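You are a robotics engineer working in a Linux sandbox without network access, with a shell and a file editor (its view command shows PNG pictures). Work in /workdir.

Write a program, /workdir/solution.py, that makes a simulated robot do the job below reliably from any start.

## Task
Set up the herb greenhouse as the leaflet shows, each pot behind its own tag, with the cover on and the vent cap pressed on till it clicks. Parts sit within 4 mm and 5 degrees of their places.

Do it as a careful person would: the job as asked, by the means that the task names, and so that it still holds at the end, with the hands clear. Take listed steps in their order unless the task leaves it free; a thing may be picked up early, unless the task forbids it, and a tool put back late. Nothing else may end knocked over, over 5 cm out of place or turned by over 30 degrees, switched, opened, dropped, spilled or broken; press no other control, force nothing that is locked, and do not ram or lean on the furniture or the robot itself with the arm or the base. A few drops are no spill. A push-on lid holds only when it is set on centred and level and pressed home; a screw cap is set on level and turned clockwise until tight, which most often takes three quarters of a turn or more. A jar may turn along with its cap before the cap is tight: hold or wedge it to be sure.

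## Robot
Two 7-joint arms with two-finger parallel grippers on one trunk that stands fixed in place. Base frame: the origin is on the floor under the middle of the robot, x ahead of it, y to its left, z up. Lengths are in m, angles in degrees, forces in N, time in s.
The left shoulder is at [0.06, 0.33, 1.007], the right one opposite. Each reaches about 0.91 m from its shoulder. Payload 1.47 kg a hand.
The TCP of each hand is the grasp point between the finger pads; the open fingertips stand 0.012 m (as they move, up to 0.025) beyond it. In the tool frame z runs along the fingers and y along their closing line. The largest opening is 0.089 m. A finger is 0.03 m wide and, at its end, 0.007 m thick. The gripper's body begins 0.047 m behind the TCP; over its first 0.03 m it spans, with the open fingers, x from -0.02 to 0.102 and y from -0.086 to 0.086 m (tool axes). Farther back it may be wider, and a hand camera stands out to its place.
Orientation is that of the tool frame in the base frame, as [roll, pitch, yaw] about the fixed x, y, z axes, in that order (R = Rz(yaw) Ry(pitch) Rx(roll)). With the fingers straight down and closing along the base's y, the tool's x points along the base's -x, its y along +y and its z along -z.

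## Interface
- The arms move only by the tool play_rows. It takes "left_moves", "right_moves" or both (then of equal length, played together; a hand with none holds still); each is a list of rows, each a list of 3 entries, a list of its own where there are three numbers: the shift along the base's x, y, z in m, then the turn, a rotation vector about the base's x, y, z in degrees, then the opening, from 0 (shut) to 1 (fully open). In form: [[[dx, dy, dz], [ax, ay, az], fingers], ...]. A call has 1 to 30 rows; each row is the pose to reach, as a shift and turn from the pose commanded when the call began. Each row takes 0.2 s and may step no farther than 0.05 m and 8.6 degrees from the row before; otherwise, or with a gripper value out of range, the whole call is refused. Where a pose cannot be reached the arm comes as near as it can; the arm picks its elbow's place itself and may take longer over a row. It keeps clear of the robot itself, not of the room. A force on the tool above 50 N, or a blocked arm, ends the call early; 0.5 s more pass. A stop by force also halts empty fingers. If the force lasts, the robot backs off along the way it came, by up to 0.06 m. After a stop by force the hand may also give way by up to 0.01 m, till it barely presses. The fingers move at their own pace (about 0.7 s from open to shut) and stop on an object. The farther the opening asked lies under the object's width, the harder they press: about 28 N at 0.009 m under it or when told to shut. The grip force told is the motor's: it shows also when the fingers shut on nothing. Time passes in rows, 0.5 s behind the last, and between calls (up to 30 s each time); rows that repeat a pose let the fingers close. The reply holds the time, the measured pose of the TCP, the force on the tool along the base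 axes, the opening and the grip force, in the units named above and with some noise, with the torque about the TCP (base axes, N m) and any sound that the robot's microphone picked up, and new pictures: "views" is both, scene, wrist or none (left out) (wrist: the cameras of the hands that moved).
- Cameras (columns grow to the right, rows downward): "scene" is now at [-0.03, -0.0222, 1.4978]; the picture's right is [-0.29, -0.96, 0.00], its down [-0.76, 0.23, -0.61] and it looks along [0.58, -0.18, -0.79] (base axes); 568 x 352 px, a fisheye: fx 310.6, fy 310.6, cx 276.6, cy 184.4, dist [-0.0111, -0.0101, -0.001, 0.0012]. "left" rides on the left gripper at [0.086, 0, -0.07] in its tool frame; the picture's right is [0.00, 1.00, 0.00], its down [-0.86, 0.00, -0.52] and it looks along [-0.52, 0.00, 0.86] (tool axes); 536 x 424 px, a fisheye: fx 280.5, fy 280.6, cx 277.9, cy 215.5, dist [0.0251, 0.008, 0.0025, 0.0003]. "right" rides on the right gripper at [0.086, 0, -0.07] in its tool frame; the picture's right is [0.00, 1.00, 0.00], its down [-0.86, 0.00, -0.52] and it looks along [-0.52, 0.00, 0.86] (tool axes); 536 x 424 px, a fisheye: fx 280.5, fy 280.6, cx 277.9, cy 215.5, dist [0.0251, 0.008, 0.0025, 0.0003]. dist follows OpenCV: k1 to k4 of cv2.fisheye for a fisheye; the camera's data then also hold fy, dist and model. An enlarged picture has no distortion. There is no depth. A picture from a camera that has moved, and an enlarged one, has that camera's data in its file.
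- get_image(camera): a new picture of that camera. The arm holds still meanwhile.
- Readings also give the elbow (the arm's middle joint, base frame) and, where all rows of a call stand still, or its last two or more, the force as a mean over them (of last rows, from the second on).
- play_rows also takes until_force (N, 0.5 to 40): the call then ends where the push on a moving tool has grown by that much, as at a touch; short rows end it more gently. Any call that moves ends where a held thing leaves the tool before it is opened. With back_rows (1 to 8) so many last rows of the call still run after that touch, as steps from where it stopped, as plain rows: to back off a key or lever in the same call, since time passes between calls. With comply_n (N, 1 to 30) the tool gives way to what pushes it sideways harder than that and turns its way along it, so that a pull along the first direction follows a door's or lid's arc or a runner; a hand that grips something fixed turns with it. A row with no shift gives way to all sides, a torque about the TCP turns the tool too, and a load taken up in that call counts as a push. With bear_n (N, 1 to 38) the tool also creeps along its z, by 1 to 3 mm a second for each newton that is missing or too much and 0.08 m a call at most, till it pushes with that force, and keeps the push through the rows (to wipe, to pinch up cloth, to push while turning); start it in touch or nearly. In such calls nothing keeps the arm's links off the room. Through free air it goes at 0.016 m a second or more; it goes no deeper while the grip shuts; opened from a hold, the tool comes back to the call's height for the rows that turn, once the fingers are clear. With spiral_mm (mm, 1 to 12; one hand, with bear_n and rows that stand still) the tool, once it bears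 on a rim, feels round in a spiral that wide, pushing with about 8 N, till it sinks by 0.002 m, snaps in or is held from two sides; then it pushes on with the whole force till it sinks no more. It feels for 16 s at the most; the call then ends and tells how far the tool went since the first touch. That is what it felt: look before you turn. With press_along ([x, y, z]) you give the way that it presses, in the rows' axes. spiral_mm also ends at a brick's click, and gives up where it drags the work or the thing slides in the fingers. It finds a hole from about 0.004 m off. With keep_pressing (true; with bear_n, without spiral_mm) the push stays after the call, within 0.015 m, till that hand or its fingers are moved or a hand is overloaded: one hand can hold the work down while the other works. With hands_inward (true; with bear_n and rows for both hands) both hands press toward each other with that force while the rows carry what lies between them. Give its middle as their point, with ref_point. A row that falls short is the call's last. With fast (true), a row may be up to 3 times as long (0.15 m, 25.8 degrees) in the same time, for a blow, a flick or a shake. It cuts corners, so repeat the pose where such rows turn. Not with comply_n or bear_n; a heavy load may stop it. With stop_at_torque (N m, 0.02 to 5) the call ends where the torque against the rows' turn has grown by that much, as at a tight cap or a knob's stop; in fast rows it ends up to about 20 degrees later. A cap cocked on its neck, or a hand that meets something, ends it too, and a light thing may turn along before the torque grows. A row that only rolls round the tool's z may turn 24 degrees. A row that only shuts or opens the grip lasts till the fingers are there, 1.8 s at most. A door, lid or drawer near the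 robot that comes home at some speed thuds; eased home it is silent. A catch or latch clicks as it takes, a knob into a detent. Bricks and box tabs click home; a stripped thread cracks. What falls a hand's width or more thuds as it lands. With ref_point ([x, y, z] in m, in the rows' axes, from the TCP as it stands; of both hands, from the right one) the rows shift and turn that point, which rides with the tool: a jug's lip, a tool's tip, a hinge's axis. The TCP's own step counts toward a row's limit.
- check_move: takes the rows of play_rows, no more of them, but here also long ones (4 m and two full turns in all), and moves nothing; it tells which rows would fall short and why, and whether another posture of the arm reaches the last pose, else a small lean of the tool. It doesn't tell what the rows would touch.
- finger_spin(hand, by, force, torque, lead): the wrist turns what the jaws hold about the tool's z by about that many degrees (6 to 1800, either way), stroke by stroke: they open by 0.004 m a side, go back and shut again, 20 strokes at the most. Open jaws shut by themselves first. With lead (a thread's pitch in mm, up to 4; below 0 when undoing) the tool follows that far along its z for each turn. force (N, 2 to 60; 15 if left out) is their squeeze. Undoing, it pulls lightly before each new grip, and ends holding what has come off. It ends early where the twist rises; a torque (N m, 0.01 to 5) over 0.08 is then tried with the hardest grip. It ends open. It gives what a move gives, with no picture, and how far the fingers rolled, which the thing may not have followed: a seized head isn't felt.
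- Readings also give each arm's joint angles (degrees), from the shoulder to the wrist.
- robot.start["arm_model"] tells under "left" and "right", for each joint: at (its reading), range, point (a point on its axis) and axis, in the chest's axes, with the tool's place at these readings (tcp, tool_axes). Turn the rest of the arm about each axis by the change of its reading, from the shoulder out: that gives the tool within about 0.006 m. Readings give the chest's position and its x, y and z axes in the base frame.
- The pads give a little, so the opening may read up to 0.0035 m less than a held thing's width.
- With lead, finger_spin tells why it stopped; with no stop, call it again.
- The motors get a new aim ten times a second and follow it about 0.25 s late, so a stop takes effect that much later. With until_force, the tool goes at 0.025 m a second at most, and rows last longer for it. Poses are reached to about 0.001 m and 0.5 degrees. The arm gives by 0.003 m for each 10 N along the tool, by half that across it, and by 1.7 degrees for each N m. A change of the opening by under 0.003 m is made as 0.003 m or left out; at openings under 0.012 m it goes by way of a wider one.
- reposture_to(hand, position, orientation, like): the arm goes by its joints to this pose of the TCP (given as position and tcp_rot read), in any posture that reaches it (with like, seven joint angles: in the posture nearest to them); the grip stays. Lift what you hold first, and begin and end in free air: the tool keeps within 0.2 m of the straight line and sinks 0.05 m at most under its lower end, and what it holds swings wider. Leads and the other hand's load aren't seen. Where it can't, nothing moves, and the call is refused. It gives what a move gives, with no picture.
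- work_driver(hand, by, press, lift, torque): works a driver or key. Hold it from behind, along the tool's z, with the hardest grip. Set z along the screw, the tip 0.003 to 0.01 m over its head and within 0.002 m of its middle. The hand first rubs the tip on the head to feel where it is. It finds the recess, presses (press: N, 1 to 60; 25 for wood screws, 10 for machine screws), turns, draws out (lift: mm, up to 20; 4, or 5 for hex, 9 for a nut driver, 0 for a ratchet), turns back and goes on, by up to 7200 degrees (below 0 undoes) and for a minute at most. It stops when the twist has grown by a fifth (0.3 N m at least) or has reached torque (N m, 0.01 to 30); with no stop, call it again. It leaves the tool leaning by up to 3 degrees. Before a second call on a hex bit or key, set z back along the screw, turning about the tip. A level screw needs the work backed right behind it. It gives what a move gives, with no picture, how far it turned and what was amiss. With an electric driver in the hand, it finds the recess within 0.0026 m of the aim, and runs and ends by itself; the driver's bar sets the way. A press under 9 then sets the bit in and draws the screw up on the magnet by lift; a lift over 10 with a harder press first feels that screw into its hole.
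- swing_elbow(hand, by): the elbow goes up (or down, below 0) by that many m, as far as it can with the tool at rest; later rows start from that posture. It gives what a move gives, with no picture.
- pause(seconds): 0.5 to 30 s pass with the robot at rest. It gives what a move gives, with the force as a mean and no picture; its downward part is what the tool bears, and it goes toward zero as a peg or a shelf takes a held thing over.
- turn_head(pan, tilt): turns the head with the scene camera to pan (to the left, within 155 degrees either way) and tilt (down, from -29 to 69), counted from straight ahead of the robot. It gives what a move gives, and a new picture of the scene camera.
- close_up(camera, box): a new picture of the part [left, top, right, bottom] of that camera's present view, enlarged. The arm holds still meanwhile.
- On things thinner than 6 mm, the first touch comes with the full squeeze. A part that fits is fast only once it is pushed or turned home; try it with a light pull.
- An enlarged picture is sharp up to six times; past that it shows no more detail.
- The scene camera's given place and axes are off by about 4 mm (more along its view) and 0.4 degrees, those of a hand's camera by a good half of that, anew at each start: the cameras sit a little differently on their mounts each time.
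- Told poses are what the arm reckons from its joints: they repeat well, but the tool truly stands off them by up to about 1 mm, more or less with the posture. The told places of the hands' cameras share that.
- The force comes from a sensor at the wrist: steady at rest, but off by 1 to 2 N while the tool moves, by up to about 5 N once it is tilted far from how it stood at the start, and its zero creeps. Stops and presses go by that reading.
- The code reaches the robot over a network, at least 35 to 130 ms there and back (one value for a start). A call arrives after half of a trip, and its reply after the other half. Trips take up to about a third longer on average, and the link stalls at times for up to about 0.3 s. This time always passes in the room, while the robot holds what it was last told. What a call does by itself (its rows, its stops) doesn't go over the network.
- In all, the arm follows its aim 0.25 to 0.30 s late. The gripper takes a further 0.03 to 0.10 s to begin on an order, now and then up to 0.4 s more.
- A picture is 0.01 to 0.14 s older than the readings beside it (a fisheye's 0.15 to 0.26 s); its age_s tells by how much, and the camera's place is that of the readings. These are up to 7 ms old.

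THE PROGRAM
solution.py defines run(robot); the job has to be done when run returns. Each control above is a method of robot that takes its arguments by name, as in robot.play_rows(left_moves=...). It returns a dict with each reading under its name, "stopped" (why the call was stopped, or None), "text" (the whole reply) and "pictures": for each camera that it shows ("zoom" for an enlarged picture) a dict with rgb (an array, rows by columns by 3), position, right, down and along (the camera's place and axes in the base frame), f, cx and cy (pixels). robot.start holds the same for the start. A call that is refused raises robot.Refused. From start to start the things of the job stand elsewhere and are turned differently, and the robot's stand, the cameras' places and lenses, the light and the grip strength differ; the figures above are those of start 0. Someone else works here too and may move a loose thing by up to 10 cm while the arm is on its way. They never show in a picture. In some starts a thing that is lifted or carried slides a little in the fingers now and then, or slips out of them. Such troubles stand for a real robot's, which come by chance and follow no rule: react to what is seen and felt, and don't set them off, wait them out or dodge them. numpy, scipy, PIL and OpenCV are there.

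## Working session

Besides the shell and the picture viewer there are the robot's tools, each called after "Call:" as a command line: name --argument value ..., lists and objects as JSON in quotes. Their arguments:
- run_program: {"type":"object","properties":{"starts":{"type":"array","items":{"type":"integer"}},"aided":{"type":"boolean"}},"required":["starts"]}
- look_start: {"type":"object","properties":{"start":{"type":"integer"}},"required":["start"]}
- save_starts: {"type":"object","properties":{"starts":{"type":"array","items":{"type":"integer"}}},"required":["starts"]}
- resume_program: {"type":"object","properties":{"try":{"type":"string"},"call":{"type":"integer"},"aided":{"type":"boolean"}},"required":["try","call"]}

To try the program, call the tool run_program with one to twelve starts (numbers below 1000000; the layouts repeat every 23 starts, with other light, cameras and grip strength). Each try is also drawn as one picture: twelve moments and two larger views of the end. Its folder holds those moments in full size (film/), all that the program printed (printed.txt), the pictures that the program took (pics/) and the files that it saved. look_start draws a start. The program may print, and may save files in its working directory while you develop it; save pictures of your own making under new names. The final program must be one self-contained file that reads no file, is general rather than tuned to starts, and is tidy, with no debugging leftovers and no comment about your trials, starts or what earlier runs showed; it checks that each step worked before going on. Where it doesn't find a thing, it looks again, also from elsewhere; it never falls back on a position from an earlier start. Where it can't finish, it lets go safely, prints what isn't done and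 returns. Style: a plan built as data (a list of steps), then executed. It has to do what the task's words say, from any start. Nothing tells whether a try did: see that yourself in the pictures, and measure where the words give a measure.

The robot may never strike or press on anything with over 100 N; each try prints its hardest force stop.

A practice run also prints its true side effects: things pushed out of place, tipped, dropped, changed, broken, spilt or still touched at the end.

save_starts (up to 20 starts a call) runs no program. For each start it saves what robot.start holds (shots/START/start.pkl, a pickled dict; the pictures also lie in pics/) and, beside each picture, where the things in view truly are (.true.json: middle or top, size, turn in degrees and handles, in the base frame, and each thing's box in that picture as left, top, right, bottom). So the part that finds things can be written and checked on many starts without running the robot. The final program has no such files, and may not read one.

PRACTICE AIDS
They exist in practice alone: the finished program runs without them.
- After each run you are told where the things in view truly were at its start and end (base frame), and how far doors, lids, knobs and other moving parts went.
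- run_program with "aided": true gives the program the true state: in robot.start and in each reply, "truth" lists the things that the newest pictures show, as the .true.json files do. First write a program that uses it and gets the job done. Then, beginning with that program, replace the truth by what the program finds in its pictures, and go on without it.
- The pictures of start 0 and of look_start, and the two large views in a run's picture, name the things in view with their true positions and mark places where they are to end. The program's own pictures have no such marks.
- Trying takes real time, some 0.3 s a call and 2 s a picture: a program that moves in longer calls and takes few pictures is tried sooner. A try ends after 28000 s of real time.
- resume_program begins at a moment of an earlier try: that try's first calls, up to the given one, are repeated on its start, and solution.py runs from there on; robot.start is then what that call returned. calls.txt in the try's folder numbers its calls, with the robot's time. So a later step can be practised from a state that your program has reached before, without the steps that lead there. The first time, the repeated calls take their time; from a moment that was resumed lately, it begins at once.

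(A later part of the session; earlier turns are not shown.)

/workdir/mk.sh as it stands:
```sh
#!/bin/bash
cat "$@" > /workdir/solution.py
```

```bash
cd /workdir && cp -r src old/src12 && ./mk.sh src/*.py && cat src/a_head.py src/b_geom.py src/d_view.py src/e_fit.py && python3 -m pyflakes solution.py; grep -nE 'truth|open\(|pickle|debug|start[0-9]' solution.py
```

```text
"""Sets up the herb greenhouse: deck, pots, tags, cover and vent cap.

Lengths are in m and angles in degrees. A pose is a 4 x 4 matrix in the base frame.
"""
from collections import namedtuple
from contextlib import suppress
from copy import copy
from itertools import product

import cv2
import numpy as np
from numpy.linalg import inv, norm
from scipy.spatial import ConvexHull
from scipy.spatial.transform import Rotation


class Trouble(Exception):
    """Something did not go as meant; the step may be tried again."""


# ---------------------------------------------------------------- geometry

UP = np.array([0.0, 0.0, 1.0])


def unit(vectors):
    return vectors / np.maximum(norm(vectors, axis=-1, keepdims=True), 1e-12)


def dot(a, b):
    return np.sum(a * b, axis=-1, keepdims=True)


def pose_of(position=(0, 0, 0), rotation=np.eye(3)):
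    pose = np.eye(4)
    pose[:3, :3], pose[:3, 3] = rotation, position
    return pose


def turn(vector):
    return Rotation.from_rotvec(vector, degrees=True).as_matrix()


def turn_vector(rotation):
    return Rotation.from_matrix(rotation).as_rotvec(degrees=True)


def upright(position, yaw=0.0):
    return pose_of(position, turn(yaw * UP))


def place(pose, points):
    """Points of a pose's frame in the base frame; for a stack of poses, a stack of them."""
    turned = np.asarray(points, float) @ np.swapaxes(pose[..., :3, :3], -1, -2)
    return turned + (pose[:3, 3] if pose.ndim == 2 else pose[:, None, :3, 3])


def shifted(pose, shift):
    return pose_of(pose[:3, 3] + shift, pose[:3, :3])


def nudged(pose, step, pivot=(0, 0, 0)):
    """The pose shifted by step[:3] and turned by step[3:] about a point of its own frame."""
    rotation = turn(step[3:]) @ pose[:3, :3]
    return pose_of(place(pose, pivot) + step[:3] - rotation @ pivot, rotation)


def between(start, goal):
    """The step that nudges start to goal."""
    return np.append(goal[:3, 3] - start[:3, 3], turn_vector(goal[:3, :3] @ start[:3, :3].T))


def heading(vector):
    return float(np.degrees(np.arctan2(vector[1], vector[0])))


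def yaw_of(pose):
    return heading(pose[:3, 0])


def tilt_of(pose):
    return float(np.degrees(np.arccos(np.clip(pose[2, 2], -1, 1))))


def nearest(angle, to, period):
    return to + (angle - to + period / 2) % period - period / 2


def apart(a, b):
    """Level distance between two poses."""
    return float(norm(a[:2, 3] - b[:2, 3]))


def circle(radius, z, x=0.0, y=0.0, count=36):
    a = np.linspace(0, 2 * np.pi, count, endpoint=False)
    return np.stack([x + radius * np.cos(a), y + radius * np.sin(a), np.full(count, z)], 1)


def box(xs, ys, zs):
    return np.array([(x, y, z) for x in xs for y in ys for z in zs], float)


def rectangle(length, width, z, x=0.0, y=0.0):
    return box((x - length / 2, x + length / 2), (y - width / 2, y + width / 2), (z,))


def cylinder(radius, low, high):
    return np.vstack([circle(radius, low), circle(radius, high)])


def rounded(length, width, radius, heights):
    return np.vstack([circle(radius, z, x, y, 12) for z in heights
                      for x, y, _ in rectangle(length - 2 * radius, width - 2 * radius, 0)])


def skin(solids, spacing):
    """Points all over the faces of convex bodies."""
    patches = []
    for body in solids:
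        for face in body[ConvexHull(body).simplices]:
            steps = np.linspace(0, 1, int(norm(face - np.roll(face, 1, 0), axis=1).max() / spacing) + 2)
            patches.append(np.array([(a, b, 1 - a - b) for a in steps for b in steps if a + b < 1.0001]) @ face)
    points = np.vstack(list(solids) + patches)
    kept = np.unique(np.round(points / spacing), axis=0, return_index=True)[1]
    return points[np.union1d(kept, [points.argmin(0), points.argmax(0)])]


class Relief:
    """A map of how high things stand over the table, each widened by a margin."""

    CELL, CORNER, SIZE = 0.002, (0.1, -1.0), (550, 1000)

    def __init__(self, bodies, floor, margin=0.0):
        top = np.full(self.SIZE, floor, np.float32)
        for body in sorted(bodies, key=lambda body: body[:, 2].max()):
            corners = np.int32(16 * (body[:, :2] - self.CORNER)[:, ::-1] / self.CELL)
            cv2.fillConvexPoly(top, cv2.convexHull(corners), max(floor, body[:, 2].max()), shift=4)
        self.top = cv2.dilate(top, cv2.getStructuringElement(cv2.MORPH_ELLIPSE, (2 * int(margin / self.CELL) + 1,) * 2))

    def under(self, points):
        cells = np.clip(np.rint((points[..., :2] - self.CORNER) / self.CELL), 0, np.subtract(self.SIZE, 1)).astype(int)
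        return self.top[cells[..., 0], cells[..., 1]]

    def gap(self, points):
        """How far a body's points could sink before one of them touches."""
        return (points[..., 2] - self.under(points)).min(-1)

# ---------------------------------------------------------------- pictures

class View:
    """A picture, its camera's pose, and the convex bodies that hide parts of it."""

    def __init__(self, picture, pose=None, blockers=()):
        self.rgb = np.asarray(picture["rgb"], np.float32)
        axes = np.array([picture["right"], picture["down"], picture["along"]], float).T
        self.pose = pose_of(picture["position"], axes) if pose is None else pose
        self.focal = np.array([picture["f"], picture.get("fy", picture["f"])], float)
        self.middle = np.array([picture["cx"], picture["cy"]], float)
        self.dist = picture["dist"] if picture.get("model") == "fisheye" else None
        self.from_afar = pose is None
        self.blockers = list(blockers)
        self.fields = {}

    def past(self, bodies):
        """The same view with more bodies in the way."""
        other = copy(self)
        other.blockers = self.blockers + list(bodies)
        return other

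    def flat(self, points):
        """Points on the camera's unit plane."""
        local = (np.asarray(points, float) - self.pose[:3, 3]) @ self.pose[:3, :3]
        return local[..., :2] / np.maximum(local[..., 2:], 1e-4)

    def project(self, points):
        flat = self.flat(points)
        if self.dist is not None:
            radius = np.maximum(norm(flat, axis=-1, keepdims=True), 1e-9)
            angle = np.arctan(radius)
            flat = flat * angle * (1 + sum(k * angle ** (2 * i + 2) for i, k in enumerate(self.dist))) / radius
        return flat * self.focal + self.middle

    def slid(self, pose, level):
        """A pose moved along the line of sight to a height."""
        ray = (pose - self.pose)[:3, 3]
        return shifted(pose, ray * (level - pose[2, 3]) / ray[2])

    def pixel_size(self, point):
        return float(norm(point - self.pose[:3, 3]) / self.focal[0])

    def hull(self, points):
        """Indices of the points that make a convex body's outline, clockwise in the picture."""
        return cv2.convexHull((1000 * self.flat(points)).astype(np.float32), returnPoints=False)[:, 0]

    def covered(self, points, body, margin=0.0):
        """Which points lie within the outline of a convex body, widened by margin pixels."""
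        corners = self.flat(body[self.hull(body)])
        sides = np.roll(corners, -1, 0) - corners
        outward = sides[:, ::-1] * (1, -1) / np.maximum(norm(sides, axis=1, keepdims=True), 1e-12)
        beyond = self.flat(points) @ outward.T - (corners * outward).sum(1)
        return beyond.max(-1) * self.focal[0] < margin

    def shows(self, points, margin=3.0):
        pixels = self.project(points)
        seen = ((pixels > margin) & (pixels < np.array(self.rgb.shape[1::-1]) - 1 - margin)).all(-1)
        for body in self.blockers:
            seen &= ~self.covered(points, body, margin)
        return seen

    def field(self, name):
        if name not in self.fields:
            self.fields[name] = FIELDS[name](cv2.GaussianBlur(self.rgb, (0, 0), 0.8)).astype(np.float32)
        return self.fields[name]


def sample(image, pixels):
    pixels = np.asarray(pixels, np.float32)
    grid = pixels.reshape(-1, pixels.shape[-2], 2)
    values = cv2.remap(image, grid[..., 0], grid[..., 1], cv2.INTER_LINEAR, borderMode=cv2.BORDER_REPLICATE)
    return values.reshape(pixels.shape[:-1] + image.shape[2:])


def share(rgb, weights):
    """A mix of the colour channels, relative to the brightness."""
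    return rgb @ np.array(weights, np.float32) / (rgb.mean(-1) + 25)


FIELDS = {
    "bright": lambda rgb: rgb.max(-1) / 150,
    "light": lambda rgb: rgb.mean(-1) / 150,
    "dark": lambda rgb: -rgb.max(-1) / 150,
    "white": lambda rgb: rgb.min(-1) / 120,
    "not white": lambda rgb: -rgb.min(-1) / 120,
    "grey": lambda rgb: share(rgb, (-1.5, 0, 1.5)) - rgb.mean(-1) / 200,
    "green": lambda rgb: share(rgb, (-1, 1, 0)),
    "red": lambda rgb: share(rgb, (1.5, -2.7, 1.2)),
    "yellow": lambda rgb: share(rgb, (-1.5, 3, -1.5)),
    "blue": lambda rgb: share(rgb, (-0.7, 0, 0.7)),
}


# Each tint's red and blue, less its green, relative to the brightness.
PAINTS = {"red": (0.5, -0.27), "yellow": (0.15, -0.48), "green": (-0.28, -0.3), "blue": (-0.08, 0.2)}
TINTS = {**PAINTS, "wood": (0.18, -0.23), "pale": (0.02, -0.04)}


def has_tint(rgb, name):
    chroma = np.stack([share(rgb, (1, -1, 0)), share(rgb, (0, -1, 1))], -1)
    return norm(chroma[..., None, :] - list(TINTS.values()), axis=-1).argmin(-1) == list(TINTS).index(name)

# ---------------------------------------------------------------- fitting outlines to pictures

# A convex body, or with chain an open clockwise line, inside which the named field is higher.
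Outline = namedtuple("Outline", "field points chain behind", defaults=(False, ()))
Fit = namedtuple("Fit", "pose support seen")


def trace(view, pose, outline, margin=2.5):
    """Points along the visible part of an outline, in the thing's frame, and their outward normals."""
    corners = outline.points
    if not outline.chain:
        order = view.hull(place(pose, corners))
        corners = corners[np.append(order, order[0])]
    run = np.append(0, np.cumsum(norm(np.diff(view.project(place(pose, corners)), axis=0), axis=1)))
    count = int(np.clip(run[-1] / 2.5, 4, 160))
    at = (np.arange(count) + 0.5) * run[-1] / count
    points, ahead = (np.stack([np.interp(s, run, c) for c in corners.T], 1) for s in (at, at + 0.05))
    world = place(pose, points)
    along = view.project(place(pose, ahead)) - view.project(world)
    normals = along[:, ::-1] * (1, -1) / np.maximum(norm(along, axis=1, keepdims=True), 1e-9)
    seen = view.shows(world, margin)
    for body in outline.behind:
        seen &= ~view.covered(world, place(pose, body), margin)
    return points[seen], normals[seen], count


def find_edges(field, pixels, normals, reach):
    """Where the field falls most steeply along each normal: offsets in pixels, and the falls."""
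    steps = np.arange(-np.ceil(reach) - 1.5, np.ceil(reach) + 1.6, 0.5)
    profiles = sample(field, pixels[:, None] + normals[:, None] * steps[:, None])
    falls, steps = profiles[:, :-4] - profiles[:, 4:], steps[2:-2]
    peaks = (falls[:, 1:-1] >= falls[:, :-2]) & (falls[:, 1:-1] >= falls[:, 2:])
    liking = falls[:, 1:-1] * peaks * (1 - 0.5 * (steps[1:-1] / steps[-1]) ** 2)
    best, rows = liking.argmax(1) + 1, np.arange(len(pixels))
    before, fall, after = (falls[rows, best + k] for k in (-1, 0, 1))
    fine = np.clip(0.5 * (before - after) / np.minimum(before - 2 * fall + after, -1e-9), -1, 1)
    return steps[best] + 0.5 * fine, np.where(liking.max(1) > 0, fall, 0.0)


def fit(views, pose, outlines, spread, reaches, pivot=(0, 0, 0)):
    """Moves a thing's pose till its outlines lie on the pictures' edges.

    spread tells how far each of the six coordinates may be off; reaches are the search distances of
    the passes. support is the share of the visible outline that found an edge, seen the visible share.
    """
    units = np.diag(np.asarray(spread, float))[np.flatnonzero(spread)]
    state = np.zeros(len(units))
    for reach in reaches:
        now = nudged(pose, state @ units, pivot)
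        probes = [nudged(pose, state @ units + 0.01 * unit, pivot) for unit in units]
        tables = []
        for view in views:
            window = max(1.5, reach / view.pixel_size(place(now, pivot)))
            for outline in outlines:
                points, normals, count = trace(view, now, outline)
                if len(points):
                    pixels = view.project(place(now, points))
                    slopes = [((view.project(place(p, points)) - pixels) * normals).sum(1) / 0.01 for p in probes]
                    tables.append(np.column_stack([*find_edges(view.field(outline.field), pixels, normals, window),
                                                   np.tile((window, 1 / count), (len(points), 1)), *slopes]))
        if not tables:
            return Fit(pose, 0.0, 0.0)
        table = np.vstack(tables)
        (offsets, falls, windows, shares), slopes = table[:, :4].T, table[:, 4:]
        trust = np.clip((falls - 0.015) / 0.06, 0, 1)
        step = np.zeros(len(units))
        for tightness in (1, 1, 2, 2, 4, 4):
            misses = offsets - slopes @ step
            weights = trust / (1 + (misses / np.maximum(windows / tightness, 0.6)) ** 2) ** 2
            normal = slopes.T @ (slopes * weights[:, None]) + np.eye(len(units))
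            step = np.linalg.solve(normal, slopes.T @ (weights * offsets) - state)
        state = state + step
    found = (trust > 0.3) & (np.abs(offsets - slopes @ step) < np.maximum(1.0, windows / 2))
    return Fit(nudged(pose, state @ units, pivot), np.average(found, weights=shares),
               shares.sum() / len(views) / len(outlines))


def painted(view, pose, outlines, colour):
    """The share of a thing's outline that has its colour just inside."""
    hits = [np.zeros(0)]
    for outline in outlines:
        points, normals, _ = trace(view, pose, outline)
        if outline.field == colour and len(points):
            inside = view.project(place(pose, points)) - normals * 0.0015 / view.pixel_size(pose[:3, 3])
            hits.append(has_tint(sample(view.rgb, inside), colour))
    return np.concatenate(hits).sum() / max(1, len(np.concatenate(hits)))


def ripple(view, ring, count):
    """The wave of dark spots, count of them, round a ring of points: its strength and its phase."""
    values = sample(view.field("bright"), view.project(ring))
    return -np.fft.rfft(values)[count] / max(values.sum(), 1e-6)


def slope_map(image):
    return np.dstack(np.gradient(cv2.GaussianBlur(image, (0, 0), 1.2)))


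def sweep(view, outlines, poses, radius, cell, count):
    """The poses that match the picture's edges best when slid level by up to radius, with their scores."""
    eye, middle = view.pose[:3, 3], poses[0][:3, 3]
    level = np.mean([place(poses[0], outline.points)[:, 2].mean() for outline in outlines])
    shadows = [[(eye + (p - eye) * (level - eye[2]) / (p[:, 2:] - eye[2]) - middle)[:, :2] / cell
                for p in (place(pose, outline.points) for outline in outlines)] for pose in poses]
    half, slide = int(max(np.abs(s).max() for group in shadows for s in group)) + 5, int(radius / cell)
    steps = np.arange(-half - slide, half + slide + 1) * cell
    grid = np.dstack(np.meshgrid(middle[0] + steps, middle[1] + steps) + (np.full((len(steps),) * 2, level),))
    pixels, seen = view.project(grid), view.shows(grid, 4.0)[..., None]
    blur = max(0.3, 0.5 * cell / view.pixel_size(middle))
    slopes = {}
    for name in {outline.field for outline in outlines}:
        slope = slope_map(sample(cv2.GaussianBlur(view.field(name), (0, 0), blur), pixels))
        slopes[name] = (seen * slope / (norm(slope, axis=2, keepdims=True) + 0.015)).astype(np.float32)
    scores = []
    for group in shadows:
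        score, weight = 0, 0
        for name, slope in slopes.items():
            mask = np.zeros((2 * half + 1,) * 2, np.float32)
            for outline, shadow in zip(outlines, group):
                if outline.field == name:
                    cv2.fillConvexPoly(mask, cv2.convexHull(np.int32(16 * (shadow + half))), 1.0, shift=4)
            pattern = slope_map(mask)
            score = score + cv2.matchTemplate(slope, pattern, cv2.TM_CCORR)
            weight += norm(pattern, axis=2).sum()
        scores.append(score / weight)
    best, which = np.max(scores, 0), np.argmax(scores, 0)
    rows, columns = np.nonzero(best >= cv2.dilate(best, np.ones((7, 7))))
    peaks = sorted(zip(best[rows, columns], rows, columns), reverse=True)[:count]
    return [(score, shifted(poses[which[r, c]], cell * np.array([c - slide, r - slide, 0]))) for score, r, c in peaks]
python3.13: No module named pyflakes
```

Call:
run_program --starts '[12,13,14,15,16,17,18,19,20,21,22]'

```text
start 12: the program ran to its end; ended at 491 s after 270 calls; force stops 0; side effects: none; picture: runs/049_start12/film.png
truly, at the start (base frame, m): herb trough middle [0.739, 0.005, 0.771], turned -94.0 degrees; pot deck middle [0.687, -0.24, 0.777], turned 5.0 degrees; basil pot middle [0.676, 0.24, 0.789], turned -88.0 degrees; basil tag middle [0.764, 0.343, 0.775], turned -88.0 degrees; chives pot middle [0.766, 0.243, 0.789], turned -38.0 degrees; chives tag middle [0.634, 0.339, 0.775], turned -88.0 degrees; sage pot middle [0.586, 0.238, 0.789], turned 12.0 degrees; sage tag middle [0.699, 0.341, 0.775], turned -88.0 degrees; clear cover middle [0.698, -0.371, 0.798], turned 5.0 degrees; vent cap middle [0.574, 0.338, 0.757], turned -88.0 degrees; right herb greenhouse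 board middle [0.693, -0.305, 0.751], turned -85.0 degrees
truly, at the end (base frame, m): herb trough middle [0.739, 0.005, 0.771], turned -94.0 degrees; pot deck middle [0.739, 0.005, 0.805], turned -94.0 degrees; basil pot middle [0.759, 0.082, 0.793], turned -91.0 degrees; basil tag middle [0.708, 0.085, 0.807], turned -94.0 degrees; chives pot middle [0.754, 0.005, 0.793], turned -42.0 degrees; chives tag middle [0.704, 0.007, 0.807], turned -95.0 degrees; sage pot middle [0.747, -0.074, 0.793], turned 9.0 degrees; sage tag middle [0.698, -0.07, 0.807], turned -95.0 degrees; clear cover middle [0.738, 0.005, 0.843], turned 86.0 degrees; vent cap middle [0.738, 0.005, 0.889], turned -65.0 degrees; right herb greenhouse board middle [0.693, -0.305, 0.751], turned -85.0 degrees
hang the basil pot in its hole: the basil pot slipped out of the fingers
The greenhouse is set up.

start 13: the program ran to its end; ended at 471 s after 252 calls; force stops 0; side effects: none; picture: runs/049_start13/film.png
truly, at the start (base frame, m): herb trough middle [0.709, 0.103, 0.771], turned -91.0 degrees; pot deck middle [0.687, -0.15, 0.777], turned 1.0 degrees; basil pot middle [0.687, 0.341, 0.789], turned -91.0 degrees; basil tag middle [0.779, 0.44, 0.775], turned -91.0 degrees; chives pot middle [0.777, 0.34, 0.789], turned -41.0 degrees; chives tag middle [0.649, 0.442, 0.775], turned -91.0 degrees; sage pot middle [0.597, 0.343, 0.789], turned 9.0 degrees; sage tag middle [0.714, 0.441, 0.775], turned -91.0 degrees; clear cover middle [0.69, -0.281, 0.798], turned 1.0 degrees; vent cap middle [0.579, 0.453, 0.757], turned -123.0 degrees; right herb greenhouse board middle [0.689, -0.215, 0.751], turned -89.0 degrees
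truly, at the end (base frame, m): herb trough middle [0.709, 0.103, 0.771], turned -91.0 degrees; pot deck middle [0.71, 0.102, 0.805], turned -91.0 degrees; basil pot middle [0.725, 0.181, 0.793], turned -91.0 degrees; basil tag middle [0.675, 0.181, 0.807], turned -91.0 degrees; chives pot middle [0.723, 0.102, 0.793], turned -41.0 degrees; chives tag middle [0.674, 0.103, 0.807], turned -91.0 degrees; sage pot middle [0.723, 0.024, 0.793], turned 11.0 degrees; sage tag middle [0.673, 0.025, 0.807], turned -91.0 degrees; clear cover middle [0.709, 0.104, 0.842], turned 89.0 degrees; vent cap middle [0.709, 0.104, 0.889], turned -125.0 degrees; left herb greenhouse board middle [0.703, 0.386, 0.758], turned -91.0 degrees
The greenhouse is set up.

start 14: the program ran to its end; ended at 474 s after 268 calls; force stops 0; side effects: none; picture: runs/049_start14/film.png
truly, at the start (base frame, m): herb trough middle [0.707, 0.005, 0.771], turned -93.0 degrees; pot deck middle [0.672, -0.232, 0.777], turned 0.0 degrees; basil pot middle [0.673, 0.24, 0.789], turned -92.0 degrees; basil tag middle [0.767, 0.337, 0.775], turned -92.0 degrees; chives pot middle [0.763, 0.237, 0.789], turned -42.0 degrees; chives tag middle [0.637, 0.341, 0.775], turned -92.0 degrees; sage pot middle [0.583, 0.243, 0.789], turned 8.0 degrees; sage tag middle [0.702, 0.339, 0.775], turned -92.0 degrees; clear cover middle [0.671, -0.363, 0.798], turned 0.0 degrees; vent cap middle [0.561, 0.344, 0.757], turned 117.0 degrees; left herb greenhouse board middle [0.69, 0.285, 0.758], turned -92.0 degrees; right herb greenhouse board middle [0.672, -0.297, 0.751], turned -90.0 degrees
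truly, at the end (base frame, m): herb trough middle [0.707, 0.005, 0.771], turned -93.0 degrees; pot deck middle [0.708, 0.006, 0.805], turned -93.0 degrees; basil pot middle [0.726, 0.084, 0.793], turned -79.0 degrees; basil tag middle [0.676, 0.086, 0.807], turned -93.0 degrees; chives pot middle [0.722, 0.005, 0.793], turned -46.0 degrees; chives tag middle [0.672, 0.008, 0.807], turned -93.0 degrees; sage pot middle [0.718, -0.072, 0.793], turned 6.0 degrees; sage tag middle [0.669, -0.07, 0.807], turned -93.0 degrees; clear cover middle [0.708, 0.006, 0.842], turned 87.0 degrees; vent cap middle [0.708, 0.006, 0.889], turned 131.0 degrees; right herb greenhouse board middle [0.672, -0.297, 0.751], turned -90.0 degrees
The greenhouse is set up.

start 15: the program ran to its end; ended at 577 s after 303 calls; force stops 0; side effects: none; picture: runs/049_start15/film.png
truly, at the start (base frame, m): herb trough middle [0.715, -0.004, 0.771], turned -78.0 degrees; pot deck middle [0.677, -0.244, 0.777], turned -2.0 degrees; basil pot middle [0.675, 0.24, 0.789], turned -90.0 degrees; basil tag middle [0.766, 0.34, 0.775], turned -90.0 degrees; chives pot middle [0.765, 0.24, 0.789], turned -40.0 degrees; chives tag middle [0.636, 0.34, 0.775], turned -90.0 degrees; sage pot middle [0.585, 0.24, 0.789], turned 10.0 degrees; sage tag middle [0.701, 0.34, 0.775], turned -90.0 degrees; clear cover middle [0.672, -0.375, 0.798], turned -2.0 degrees; vent cap middle [0.575, 0.34, 0.757], turned -90.0 degrees; left herb greenhouse board middle [0.69, 0.285, 0.758], turned -90.0 degrees; right herb greenhouse board middle [0.674, -0.309, 0.751], turned -92.0 degrees
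truly, at the end (base frame, m): herb trough middle [0.775, 0.001, 0.771], turned -78.0 degrees; pot deck middle [0.776, 0.001, 0.805], turned -77.0 degrees; basil pot middle [0.773, 0.081, 0.793], turned -62.0 degrees; basil tag middle [0.724, 0.07, 0.807], turned -78.0 degrees; chives pot middle [0.789, 0.004, 0.793], turned -29.0 degrees; chives tag middle [0.741, -0.007, 0.807], turned -77.0 degrees; sage pot middle [0.806, -0.071, 0.793], turned -10.0 degrees; sage tag middle [0.757, -0.083, 0.807], turned -78.0 degrees; clear cover middle [0.776, 0.002, 0.842], turned 102.0 degrees; vent cap middle [0.776, 0.002, 0.889], turned -61.0 degrees; right herb greenhouse board middle [0.674, -0.309, 0.751], turned -92.0 degrees
The greenhouse is set up.

start 16: the program ran to its end; ended at 469 s after 256 calls; force stops 0; side effects: none; picture: runs/049_start16/film.png
truly, at the start (base frame, m): herb trough middle [0.725, -0.057, 0.771], turned -92.0 degrees; pot deck middle [0.69, -0.301, 0.777], turned 0.0 degrees; basil pot middle [0.675, 0.19, 0.789], turned -90.0 degrees; basil tag middle [0.766, 0.29, 0.775], turned -90.0 degrees; chives pot middle [0.765, 0.19, 0.789], turned -40.0 degrees; chives tag middle [0.636, 0.29, 0.775], turned -90.0 degrees; sage pot middle [0.585, 0.19, 0.789], turned 10.0 degrees; sage tag middle [0.701, 0.29, 0.775], turned -90.0 degrees; clear cover middle [0.691, -0.432, 0.798], turned 0.0 degrees; vent cap middle [0.564, 0.279, 0.757], turned -134.0 degrees; right herb greenhouse board middle [0.69, -0.366, 0.751], turned -90.0 degrees
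truly, at the end (base frame, m): herb trough middle [0.725, -0.057, 0.771], turned -92.0 degrees; pot deck middle [0.726, -0.057, 0.805], turned -92.0 degrees; basil pot middle [0.744, 0.021, 0.793], turned -91.0 degrees; basil tag middle [0.693, 0.022, 0.807], turned -92.0 degrees; chives pot middle [0.74, -0.057, 0.793], turned -42.0 degrees; chives tag middle [0.691, -0.056, 0.807], turned -92.0 degrees; sage pot middle [0.738, -0.135, 0.793], turned 9.0 degrees; sage tag middle [0.688, -0.134, 0.807], turned -92.0 degrees; clear cover middle [0.726, -0.056, 0.842], turned 88.0 degrees; vent cap middle [0.726, -0.056, 0.889], turned -136.0 degrees; right herb greenhouse board middle [0.69, -0.366, 0.751], turned -90.0 degrees
The greenhouse is set up.

start 17: the program ran to its end; ended at 456 s after 249 calls; force stops 0; side effects: none; picture: runs/049_start17/film.png
truly, at the start (base frame, m): herb trough middle [0.713, -0.005, 0.771], turned -78.0 degrees; pot deck middle [0.695, -0.244, 0.777], turned -5.0 degrees; basil pot middle [0.675, 0.24, 0.789], turned -90.0 degrees; basil tag middle [0.766, 0.34, 0.775], turned -90.0 degrees; chives pot middle [0.765, 0.24, 0.789], turned -40.0 degrees; chives tag middle [0.636, 0.34, 0.775], turned -90.0 degrees; sage pot middle [0.585, 0.24, 0.789], turned 10.0 degrees; sage tag middle [0.701, 0.34, 0.775], turned -90.0 degrees; clear cover middle [0.683, -0.375, 0.798], turned -5.0 degrees; vent cap middle [0.599, 0.336, 0.757], turned 82.0 degrees; right herb greenhouse board middle [0.689, -0.309, 0.751], turned -95.0 degrees
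truly, at the end (base frame, m): herb trough middle [0.713, -0.005, 0.771], turned -78.0 degrees; pot deck middle [0.714, -0.004, 0.805], turned -78.0 degrees; basil pot middle [0.712, 0.075, 0.793], turned -94.0 degrees; basil tag middle [0.663, 0.065, 0.807], turned -78.0 degrees; chives pot middle [0.729, -0.001, 0.793], turned -43.0 degrees; chives tag middle [0.679, -0.01, 0.807], turned -78.0 degrees; sage pot middle [0.743, -0.077, 0.793], turned 8.0 degrees; sage tag middle [0.695, -0.088, 0.807], turned -78.0 degrees; clear cover middle [0.714, -0.003, 0.842], turned 102.0 degrees; vent cap middle [0.714, -0.003, 0.889], turned 49.0 degrees; right herb greenhouse board middle [0.689, -0.309, 0.751], turned -95.0 degrees
The greenhouse is set up.

start 18: the program ran to its end; ended at 543 s after 290 calls; force stops 0; side effects: none; picture: runs/049_start18/film.png
truly, at the start (base frame, m): herb trough middle [0.696, 0.008, 0.771], turned -92.0 degrees; pot deck middle [0.694, -0.23, 0.777], turned -6.0 degrees; basil pot middle [0.675, 0.24, 0.789], turned -90.0 degrees; basil tag middle [0.766, 0.34, 0.775], turned -90.0 degrees; chives pot middle [0.765, 0.24, 0.789], turned -40.0 degrees; chives tag middle [0.636, 0.34, 0.775], turned -90.0 degrees; sage pot middle [0.585, 0.24, 0.789], turned 10.0 degrees; sage tag middle [0.701, 0.34, 0.775], turned -90.0 degrees; clear cover middle [0.681, -0.361, 0.798], turned -6.0 degrees; vent cap middle [0.575, 0.34, 0.757], turned -90.0 degrees; right herb greenhouse board middle [0.687, -0.295, 0.751], turned -96.0 degrees; left herb greenhouse board middle [0.69, 0.285, 0.758], turned -90.0 degrees
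truly, at the end (base frame, m): herb trough middle [0.696, 0.008, 0.771], turned -92.0 degrees; pot deck middle [0.696, 0.008, 0.805], turned -92.0 degrees; basil pot middle [0.713, 0.085, 0.793], turned -77.0 degrees; basil tag middle [0.664, 0.086, 0.807], turned -92.0 degrees; chives pot middle [0.71, 0.007, 0.793], turned -78.0 degrees; chives tag middle [0.661, 0.009, 0.807], turned -92.0 degrees; sage pot middle [0.707, -0.071, 0.793], turned 5.0 degrees; sage tag middle [0.658, -0.069, 0.807], turned -92.0 degrees; clear cover middle [0.696, 0.009, 0.842], turned 88.0 degrees; vent cap middle [0.696, 0.009, 0.889], turned -94.0 degrees
hang the chives pot in its hole: the chives pot is no longer where it was
put the cover on: the cover slipped out of the fingers
The greenhouse is set up.

start 19: the program ran to its end; ended at 555 s after 306 calls; force stops 0; side effects: none; picture: runs/049_start19/film.png
truly, at the start (base frame, m): herb trough middle [0.703, -0.002, 0.771], turned -105.0 degrees; pot deck middle [0.682, -0.234, 0.777], turned -1.0 degrees; basil pot middle [0.668, 0.241, 0.789], turned -88.0 degrees; basil tag middle [0.756, 0.344, 0.775], turned -88.0 degrees; chives pot middle [0.758, 0.244, 0.789], turned -38.0 degrees; chives tag middle [0.626, 0.34, 0.775], turned -88.0 degrees; sage pot middle [0.561, 0.23, 0.789], turned 68.0 degrees; sage tag middle [0.691, 0.342, 0.775], turned -88.0 degrees; clear cover middle [0.68, -0.365, 0.798], turned -1.0 degrees; vent cap middle [0.578, 0.354, 0.757], turned -174.0 degrees; left herb greenhouse board middle [0.682, 0.287, 0.758], turned -88.0 degrees; right herb greenhouse board middle [0.681, -0.299, 0.751], turned -91.0 degrees
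truly, at the end (base frame, m): herb trough middle [0.703, -0.002, 0.771], turned -105.0 degrees; pot deck middle [0.704, -0.002, 0.805], turned -105.0 degrees; basil pot middle [0.737, 0.069, 0.793], turned -88.0 degrees; basil tag middle [0.689, 0.082, 0.807], turned -105.0 degrees; chives pot middle [0.718, -0.006, 0.793], turned -42.0 degrees; chives tag middle [0.669, 0.007, 0.807], turned -105.0 degrees; sage pot middle [0.697, -0.082, 0.793], turned 74.0 degrees; sage tag middle [0.65, -0.069, 0.807], turned -105.0 degrees; clear cover middle [0.704, 0.0, 0.842], turned 76.0 degrees; vent cap middle [0.704, 0.0, 0.889], turned -173.0 degrees; right herb greenhouse board middle [0.681, -0.299, 0.751], turned -91.0 degrees
The greenhouse is set up.

start 20: the program ran to its end; ended at 469 s after 252 calls; force stops 0; side effects: none; picture: runs/049_start20/film.png
truly, at the start (base frame, m): herb trough middle [0.711, 0.001, 0.771], turned -92.0 degrees; pot deck middle [0.69, -0.236, 0.777], turned 5.0 degrees; basil pot middle [0.669, 0.235, 0.789], turned -86.0 degrees; basil tag middle [0.752, 0.342, 0.775], turned -86.0 degrees; chives pot middle [0.759, 0.242, 0.789], turned -36.0 degrees; chives tag middle [0.622, 0.332, 0.775], turned -86.0 degrees; sage pot middle [0.579, 0.229, 0.789], turned 14.0 degrees; sage tag middle [0.687, 0.337, 0.775], turned -86.0 degrees; clear cover middle [0.701, -0.367, 0.798], turned 5.0 degrees; vent cap middle [0.559, 0.337, 0.757], turned -11.0 degrees; right herb greenhouse board middle [0.696, -0.301, 0.751], turned -85.0 degrees
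truly, at the end (base frame, m): herb trough middle [0.711, 0.001, 0.771], turned -92.0 degrees; pot deck middle [0.712, 0.001, 0.805], turned -92.0 degrees; basil pot middle [0.73, 0.078, 0.793], turned -73.0 degrees; basil tag middle [0.679, 0.08, 0.807], turned -93.0 degrees; chives pot middle [0.726, 0.0, 0.793], turned -36.0 degrees; chives tag middle [0.676, 0.002, 0.807], turned -92.0 degrees; sage pot middle [0.723, -0.078, 0.793], turned 28.0 degrees; sage tag middle [0.674, -0.076, 0.807], turned -92.0 degrees; clear cover middle [0.712, 0.001, 0.842], turned 88.0 degrees; vent cap middle [0.712, 0.001, 0.889], turned 19.0 degrees
The greenhouse is set up.

start 21: the program ran to its end; ended at 470 s after 254 calls; force stops 0; side effects: none; picture: runs/049_start21/film.png
truly, at the start (base frame, m): herb trough middle [0.702, -0.038, 0.771], turned -89.0 degrees; pot deck middle [0.699, -0.296, 0.777], turned 2.0 degrees; basil pot middle [0.671, 0.192, 0.789], turned -89.0 degrees; basil tag middle [0.76, 0.294, 0.775], turned -89.0 degrees; chives pot middle [0.773, 0.194, 0.789], turned 156.0 degrees; chives tag middle [0.63, 0.291, 0.775], turned -89.0 degrees; sage pot middle [0.584, 0.178, 0.789], turned -108.0 degrees; sage tag middle [0.695, 0.292, 0.775], turned -89.0 degrees; clear cover middle [0.704, -0.427, 0.798], turned 2.0 degrees; vent cap middle [0.579, 0.275, 0.757], turned 6.0 degrees; left herb greenhouse board middle [0.686, 0.237, 0.758], turned -89.0 degrees; right herb greenhouse board middle [0.702, -0.361, 0.751], turned -88.0 degrees
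truly, at the end (base frame, m): herb trough middle [0.702, -0.038, 0.771], turned -89.0 degrees; pot deck middle [0.703, -0.038, 0.805], turned -89.0 degrees; basil pot middle [0.716, 0.04, 0.793], turned -73.0 degrees; basil tag middle [0.666, 0.039, 0.807], turned -89.0 degrees; chives pot middle [0.717, -0.039, 0.793], turned 157.0 degrees; chives tag middle [0.667, -0.039, 0.807], turned -89.0 degrees; sage pot middle [0.718, -0.116, 0.793], turned -118.0 degrees; sage tag middle [0.668, -0.117, 0.807], turned -89.0 degrees; clear cover middle [0.701, -0.038, 0.842], turned 91.0 degrees; vent cap middle [0.701, -0.038, 0.889], turned 5.0 degrees; right herb greenhouse board middle [0.702, -0.361, 0.751], turned -88.0 degrees
The greenhouse is set up.

start 22: the program ran to its end; ended at 604 s after 310 calls; force stops 0; side effects: none; picture: runs/049_start22/film.png
truly, at the start (base frame, m): herb trough middle [0.734, -0.005, 0.771], turned -74.0 degrees; pot deck middle [0.698, -0.252, 0.777], turned -7.0 degrees; basil pot middle [0.675, 0.24, 0.789], turned -90.0 degrees; basil tag middle [0.766, 0.34, 0.775], turned -90.0 degrees; chives pot middle [0.765, 0.24, 0.789], turned -40.0 degrees; chives tag middle [0.636, 0.34, 0.775], turned -90.0 degrees; sage pot middle [0.585, 0.24, 0.789], turned 10.0 degrees; sage tag middle [0.701, 0.34, 0.775], turned -90.0 degrees; clear cover middle [0.683, -0.382, 0.798], turned -7.0 degrees; vent cap middle [0.586, 0.329, 0.757], turned -41.0 degrees; right herb greenhouse board middle [0.691, -0.317, 0.751], turned -97.0 degrees; left herb greenhouse board middle [0.69, 0.285, 0.758], turned -90.0 degrees
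truly, at the end (base frame, m): herb trough middle [0.734, -0.005, 0.771], turned -74.0 degrees; pot deck middle [0.735, -0.004, 0.805], turned -74.0 degrees; basil pot middle [0.728, 0.075, 0.793], turned -75.0 degrees; basil tag middle [0.679, 0.061, 0.807], turned -74.0 degrees; chives pot middle [0.748, -0.001, 0.793], turned -116.0 degrees; chives tag middle [0.7, -0.014, 0.807], turned -74.0 degrees; sage pot middle [0.769, -0.075, 0.793], turned 13.0 degrees; sage tag middle [0.722, -0.09, 0.807], turned -74.0 degrees; clear cover middle [0.735, -0.004, 0.842], turned 106.0 degrees; vent cap middle [0.735, -0.004, 0.889], turned -100.0 degrees; right herb greenhouse board middle [0.691, -0.317, 0.751], turned -97.0 degrees
hang the chives pot in its hole: the chives pot slipped out of the fingers
stick the sage tag in its slot: the sage tag slipped out of the fingers
The greenhouse is set up.
```

```bash
cd /workdir && cp solution.py old/solution_049.py && ls runs/049_start15 runs/049_start15/film; ls runs/049_start15/pics | head -20; head -30 runs/049_start15/calls.txt | cut -c1-160
```

```text
runs/049_start15:
calls.txt
film
film.png
pics
printed.txt
solution.py

runs/049_start15/film:
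00_0s.png
01_31s.png
02_54s.png
03_83s.png
04_109s.png
05_141s.png
06_182s.png
07_228s.png
08_296s.png
09_377s.png
10_473s.png
11_577s.png
000_left.json
000_left.png
000_right.json
000_right.png
000_scene.json
000_scene.png
004_scene.json
004_scene.png
005_zoom.json
005_zoom.png
006_zoom.json
006_zoom.png
007_zoom.json
007_zoom.png
008_zoom.json
008_zoom.png
009_scene.json
009_scene.png
010_zoom.json
010_zoom.png
1 3.9 s reposture_to
2 6.8 s reposture_to
3 8.0 s turn_head
4 8.1 s close_up
5 8.2 s close_up
6 8.2 s close_up
7 8.3 s close_up
8 25.6 s turn_head
9 25.6 s close_up
10 30.8 s play_rows
11 30.8 s get_image
12 30.9 s get_image
13 34.0 s play_rows
14 34.1 s get_image
15 34.1 s get_image
16 36.9 s play_rows
17 36.9 s get_image
18 37.0 s get_image
19 39.3 s play_rows
20 39.3 s get_image
21 41.8 s play_rows
22 41.9 s get_image
23 44.3 s play_rows
24 44.4 s get_image
25 46.4 s play_rows
26 46.5 s get_image
27 49.0 s play_rows
28 49.0 s get_image
29 54.1 s play_rows
30 54.2 s get_image
```

View /workdir/runs/049_start15/film.png

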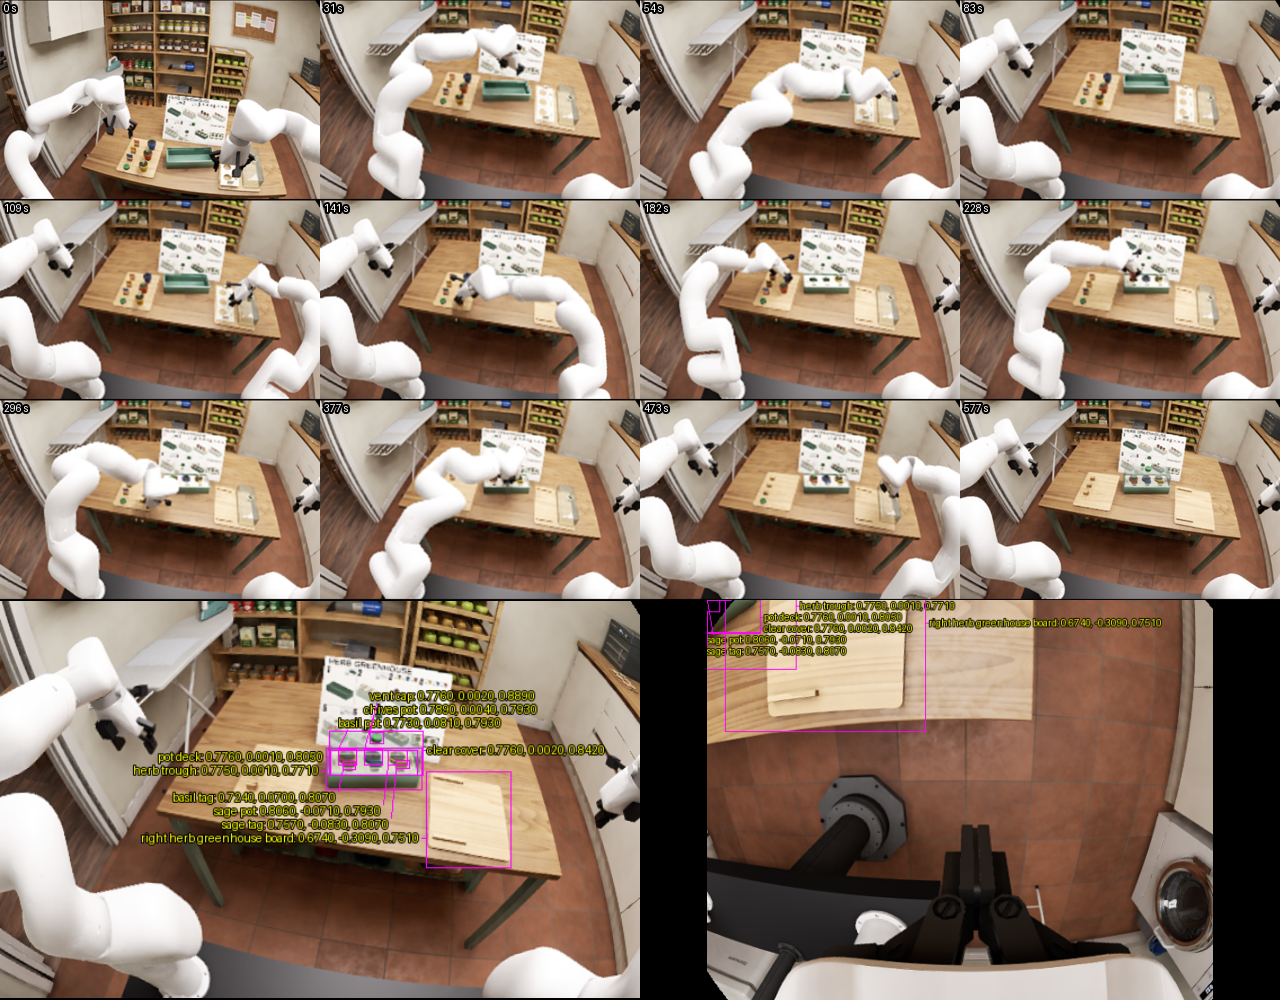

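```bash
cd /workdir && sed -n 29,70p runs/049_start15/calls.txt | cut -c1-160 | tr '\n' ';'; echo; ls runs/049_start15/pics | grep png | head -60 | tr '\n' ' '
```

```text
29 54.1 s play_rows;30 54.2 s get_image;31 56.5 s play_rows;32 56.5 s get_image;33 58.9 s play_rows;34 58.9 s get_image;35 65.7 s play_rows;36 65.7 s get_image;37 68.8 s play_rows;38 71.6 s play_rows;39 73.9 s play_rows;40 75.6 s play_rows;41 77.1 s play_rows;42 81.9 s play_rows;43 82.7 s reposture_to;44 84.2 s play_rows;45 88.8 s play_rows;46 91.2 s play_rows;47 92.9 s play_rows;48 94.4 s play_rows;49 97.0 s play_rows;50 97.1 s get_image;51 97.2 s get_image;52 100.3 s play_rows;53 100.3 s get_image;54 105.5 s play_rows;55 105.5 s get_image;56 109.1 s play_rows;57 110.2 s play_rows;58 111.8 s play_rows;59 117.8 s play_rows;60 117.8 s get_image;61 120.0 s play_rows;62 122.0 s play_rows;63 122.0 s get_image;64 124.5 s play_rows;65 127.0 s play_rows;66 128.1 s play_rows;67 129.9 s play_rows;68 129.9 s get_image;69 133.4 s play_rows;70 133.5 s get_image;
000_left.png 000_right.png 000_scene.png 004_scene.png 005_zoom.png 006_zoom.png 007_zoom.png 008_zoom.png 009_scene.png 010_zoom.png 013_left.png 014_left.png 016_left.png 017_left.png 020_left.png 021_left.png 023_left.png 025_left.png 028_left.png 030_left.png 033_left.png 036_left.png 038_left.png 040_left.png 043_left.png 062_right.png 063_right.png 066_right.png 068_right.png 075_right.png 078_right.png 084_right.png 087_right.png 089_zoom.png 097_right.png 100_zoom.png 106_zoom.png 111_left.png 113_zoom.png 119_left.png 123_zoom.png 129_zoom.png 131_left.png 133_zoom.png 139_left.png 142_zoom.png 148_zoom.png 150_left.png 155_left.png 157_left.png 158_zoom.png 161_zoom.png 162_zoom.png 163_zoom.png 165_zoom.png 167_left.png 170_zoom.png 181_left.png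 183_zoom.png 185_zoom.png 
```

```bash
cd /workdir && python3 - <<'E'
from PIL import Image, ImageDraw
names=['013_left','014_left','033_left','036_left','038_left','043_left','062_right','063_right']
W,H=402,318
im=Image.new('RGB',(4*W,2*H))
for i,n in enumerate(names):
    p=Image.open(f'runs/049_start15/pics/{n}.png').resize((W,H)); ImageDraw.Draw(p).text((4,4),n,fill=(255,0,0)); im.paste(p,(i%4*W,i//4*H))
im.save('tmp/m.png')
fs=['01_31s','02_54s','03_83s','04_109s']
ims=[Image.open(f'runs/049_start15/film/{n}.png') for n in fs]
print(ims[0].size)
E
cat > solution.py <<'E'
def run(robot):
    robot.get_image(camera="scene")
E
```

```text
(640, 400)
```

View /workdir/tmp/m.png

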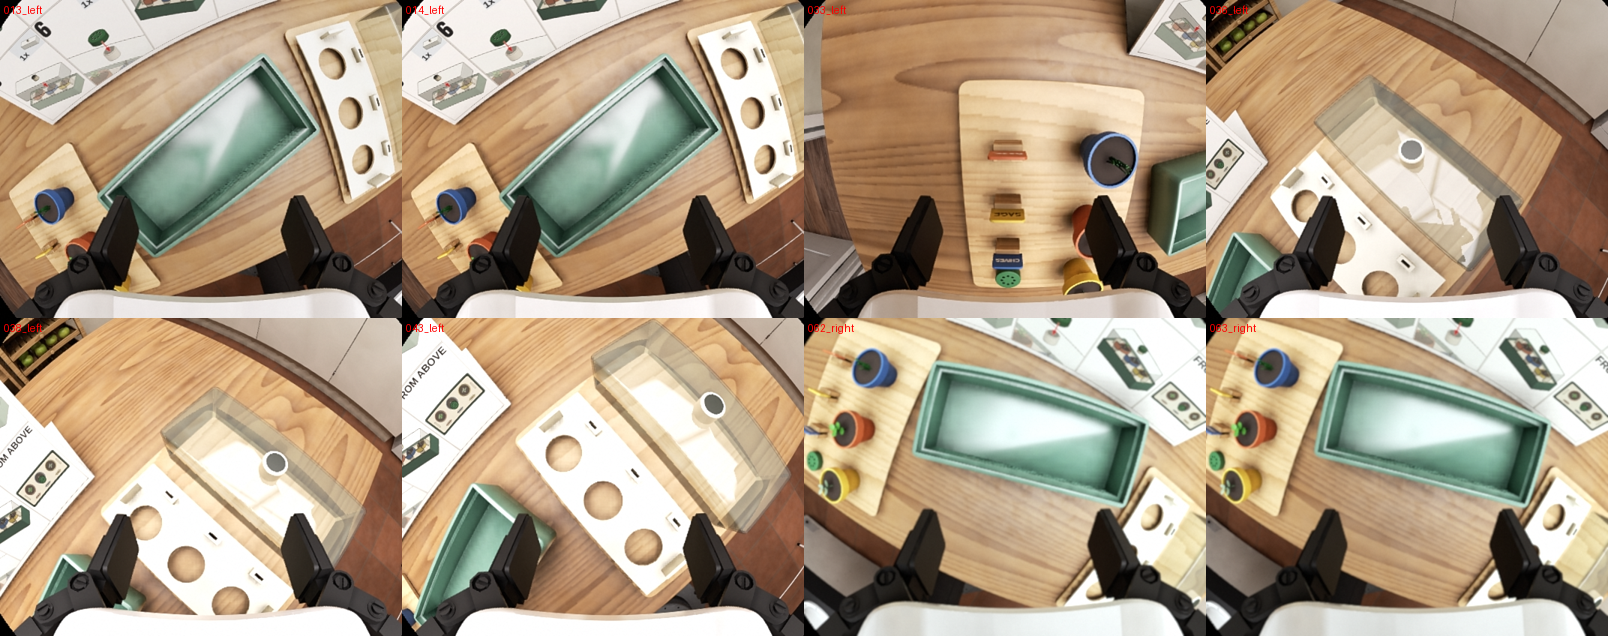

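Call:
resume_program --try "runs/049_start15" --call 36 --aided true

```text
start 15: the program ran to its end; ended at 66 s after 1 calls; force stops 0; side effects: none; picture: runs/050_start15/film.png
truly, at the start (base frame, m): herb trough middle [0.715, -0.004, 0.771], turned -78.0 degrees; pot deck middle [0.677, -0.244, 0.777], turned -2.0 degrees; basil pot middle [0.675, 0.24, 0.789], turned -90.0 degrees; basil tag middle [0.766, 0.34, 0.775], turned -90.0 degrees; chives pot middle [0.765, 0.24, 0.789], turned -40.0 degrees; chives tag middle [0.636, 0.34, 0.775], turned -90.0 degrees; sage pot middle [0.585, 0.24, 0.789], turned 10.0 degrees; sage tag middle [0.701, 0.34, 0.775], turned -90.0 degrees; clear cover middle [0.672, -0.375, 0.798], turned -2.0 degrees; vent cap middle [0.575, 0.34, 0.757], turned -90.0 degrees; left herb greenhouse board middle [0.69, 0.285, 0.758], turned -90.0 degrees; right herb greenhouse board middle [0.674, -0.309, 0.751], turned -92.0 degrees
truly, at the end (base frame, m): herb trough middle [0.715, -0.004, 0.771], turned -78.0 degrees; pot deck middle [0.677, -0.244, 0.777], turned -2.0 degrees; basil pot middle [0.675, 0.24, 0.789], turned -90.0 degrees; chives pot middle [0.765, 0.24, 0.789], turned -40.0 degrees; chives tag middle [0.636, 0.34, 0.775], turned -90.0 degrees; sage pot middle [0.585, 0.24, 0.789], turned 10.0 degrees; sage tag middle [0.701, 0.34, 0.775], turned -90.0 degrees; clear cover middle [0.672, -0.375, 0.798], turned -2.0 degrees; right herb greenhouse board middle [0.674, -0.309, 0.751], turned -92.0 degrees; herb greenhouse leaflet middle [0.978, -0.013, 0.873], turned -90.0 degrees
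```

Call:
resume_program --try "runs/049_start15" --call 43 --aided true

```text
start 15: the program ran to its end; ended at 83 s after 1 calls; force stops 0; side effects: none; picture: runs/051_start15/film.png
truly, at the start (base frame, m): herb trough middle [0.715, -0.004, 0.771], turned -78.0 degrees; pot deck middle [0.677, -0.244, 0.777], turned -2.0 degrees; basil pot middle [0.675, 0.24, 0.789], turned -90.0 degrees; basil tag middle [0.766, 0.34, 0.775], turned -90.0 degrees; chives pot middle [0.765, 0.24, 0.789], turned -40.0 degrees; chives tag middle [0.636, 0.34, 0.775], turned -90.0 degrees; sage pot middle [0.585, 0.24, 0.789], turned 10.0 degrees; sage tag middle [0.701, 0.34, 0.775], turned -90.0 degrees; clear cover middle [0.672, -0.375, 0.798], turned -2.0 degrees; vent cap middle [0.575, 0.34, 0.757], turned -90.0 degrees; left herb greenhouse board middle [0.69, 0.285, 0.758], turned -90.0 degrees; right herb greenhouse board middle [0.674, -0.309, 0.751], turned -92.0 degrees
truly, at the end (base frame, m): herb trough middle [0.775, 0.001, 0.771], turned -78.0 degrees; pot deck middle [0.677, -0.244, 0.777], turned -2.0 degrees; basil pot middle [0.675, 0.24, 0.789], turned -90.0 degrees; basil tag middle [0.766, 0.34, 0.775], turned -90.0 degrees; chives pot middle [0.765, 0.24, 0.789], turned -40.0 degrees; chives tag middle [0.636, 0.34, 0.775], turned -90.0 degrees; sage pot middle [0.585, 0.24, 0.789], turned 10.0 degrees; sage tag middle [0.701, 0.34, 0.775], turned -90.0 degrees; clear cover middle [0.672, -0.375, 0.798], turned -2.0 degrees; vent cap middle [0.575, 0.34, 0.757], turned -90.0 degrees; right herb greenhouse board middle [0.674, -0.309, 0.751], turned -92.0 degrees
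```

```bash
cd /workdir && cat > solution.py <<'E'
def run(robot):
    s = robot.start
    print({k: s[k] for k in s if k.startswith("left_") and k.split("_")[1] in ("position", "tcp", "wrist", "width")}, s.get("heard"), s.get("stopped"))
    r = robot.get_image(camera="scene")
    r = robot.get_image(camera="left")
    print(r["truth"]["herb trough"] if isinstance(r["truth"], dict) else [t for t in r["truth"] if "trough" in t["name"]])
E
```

```text
(no output)
```

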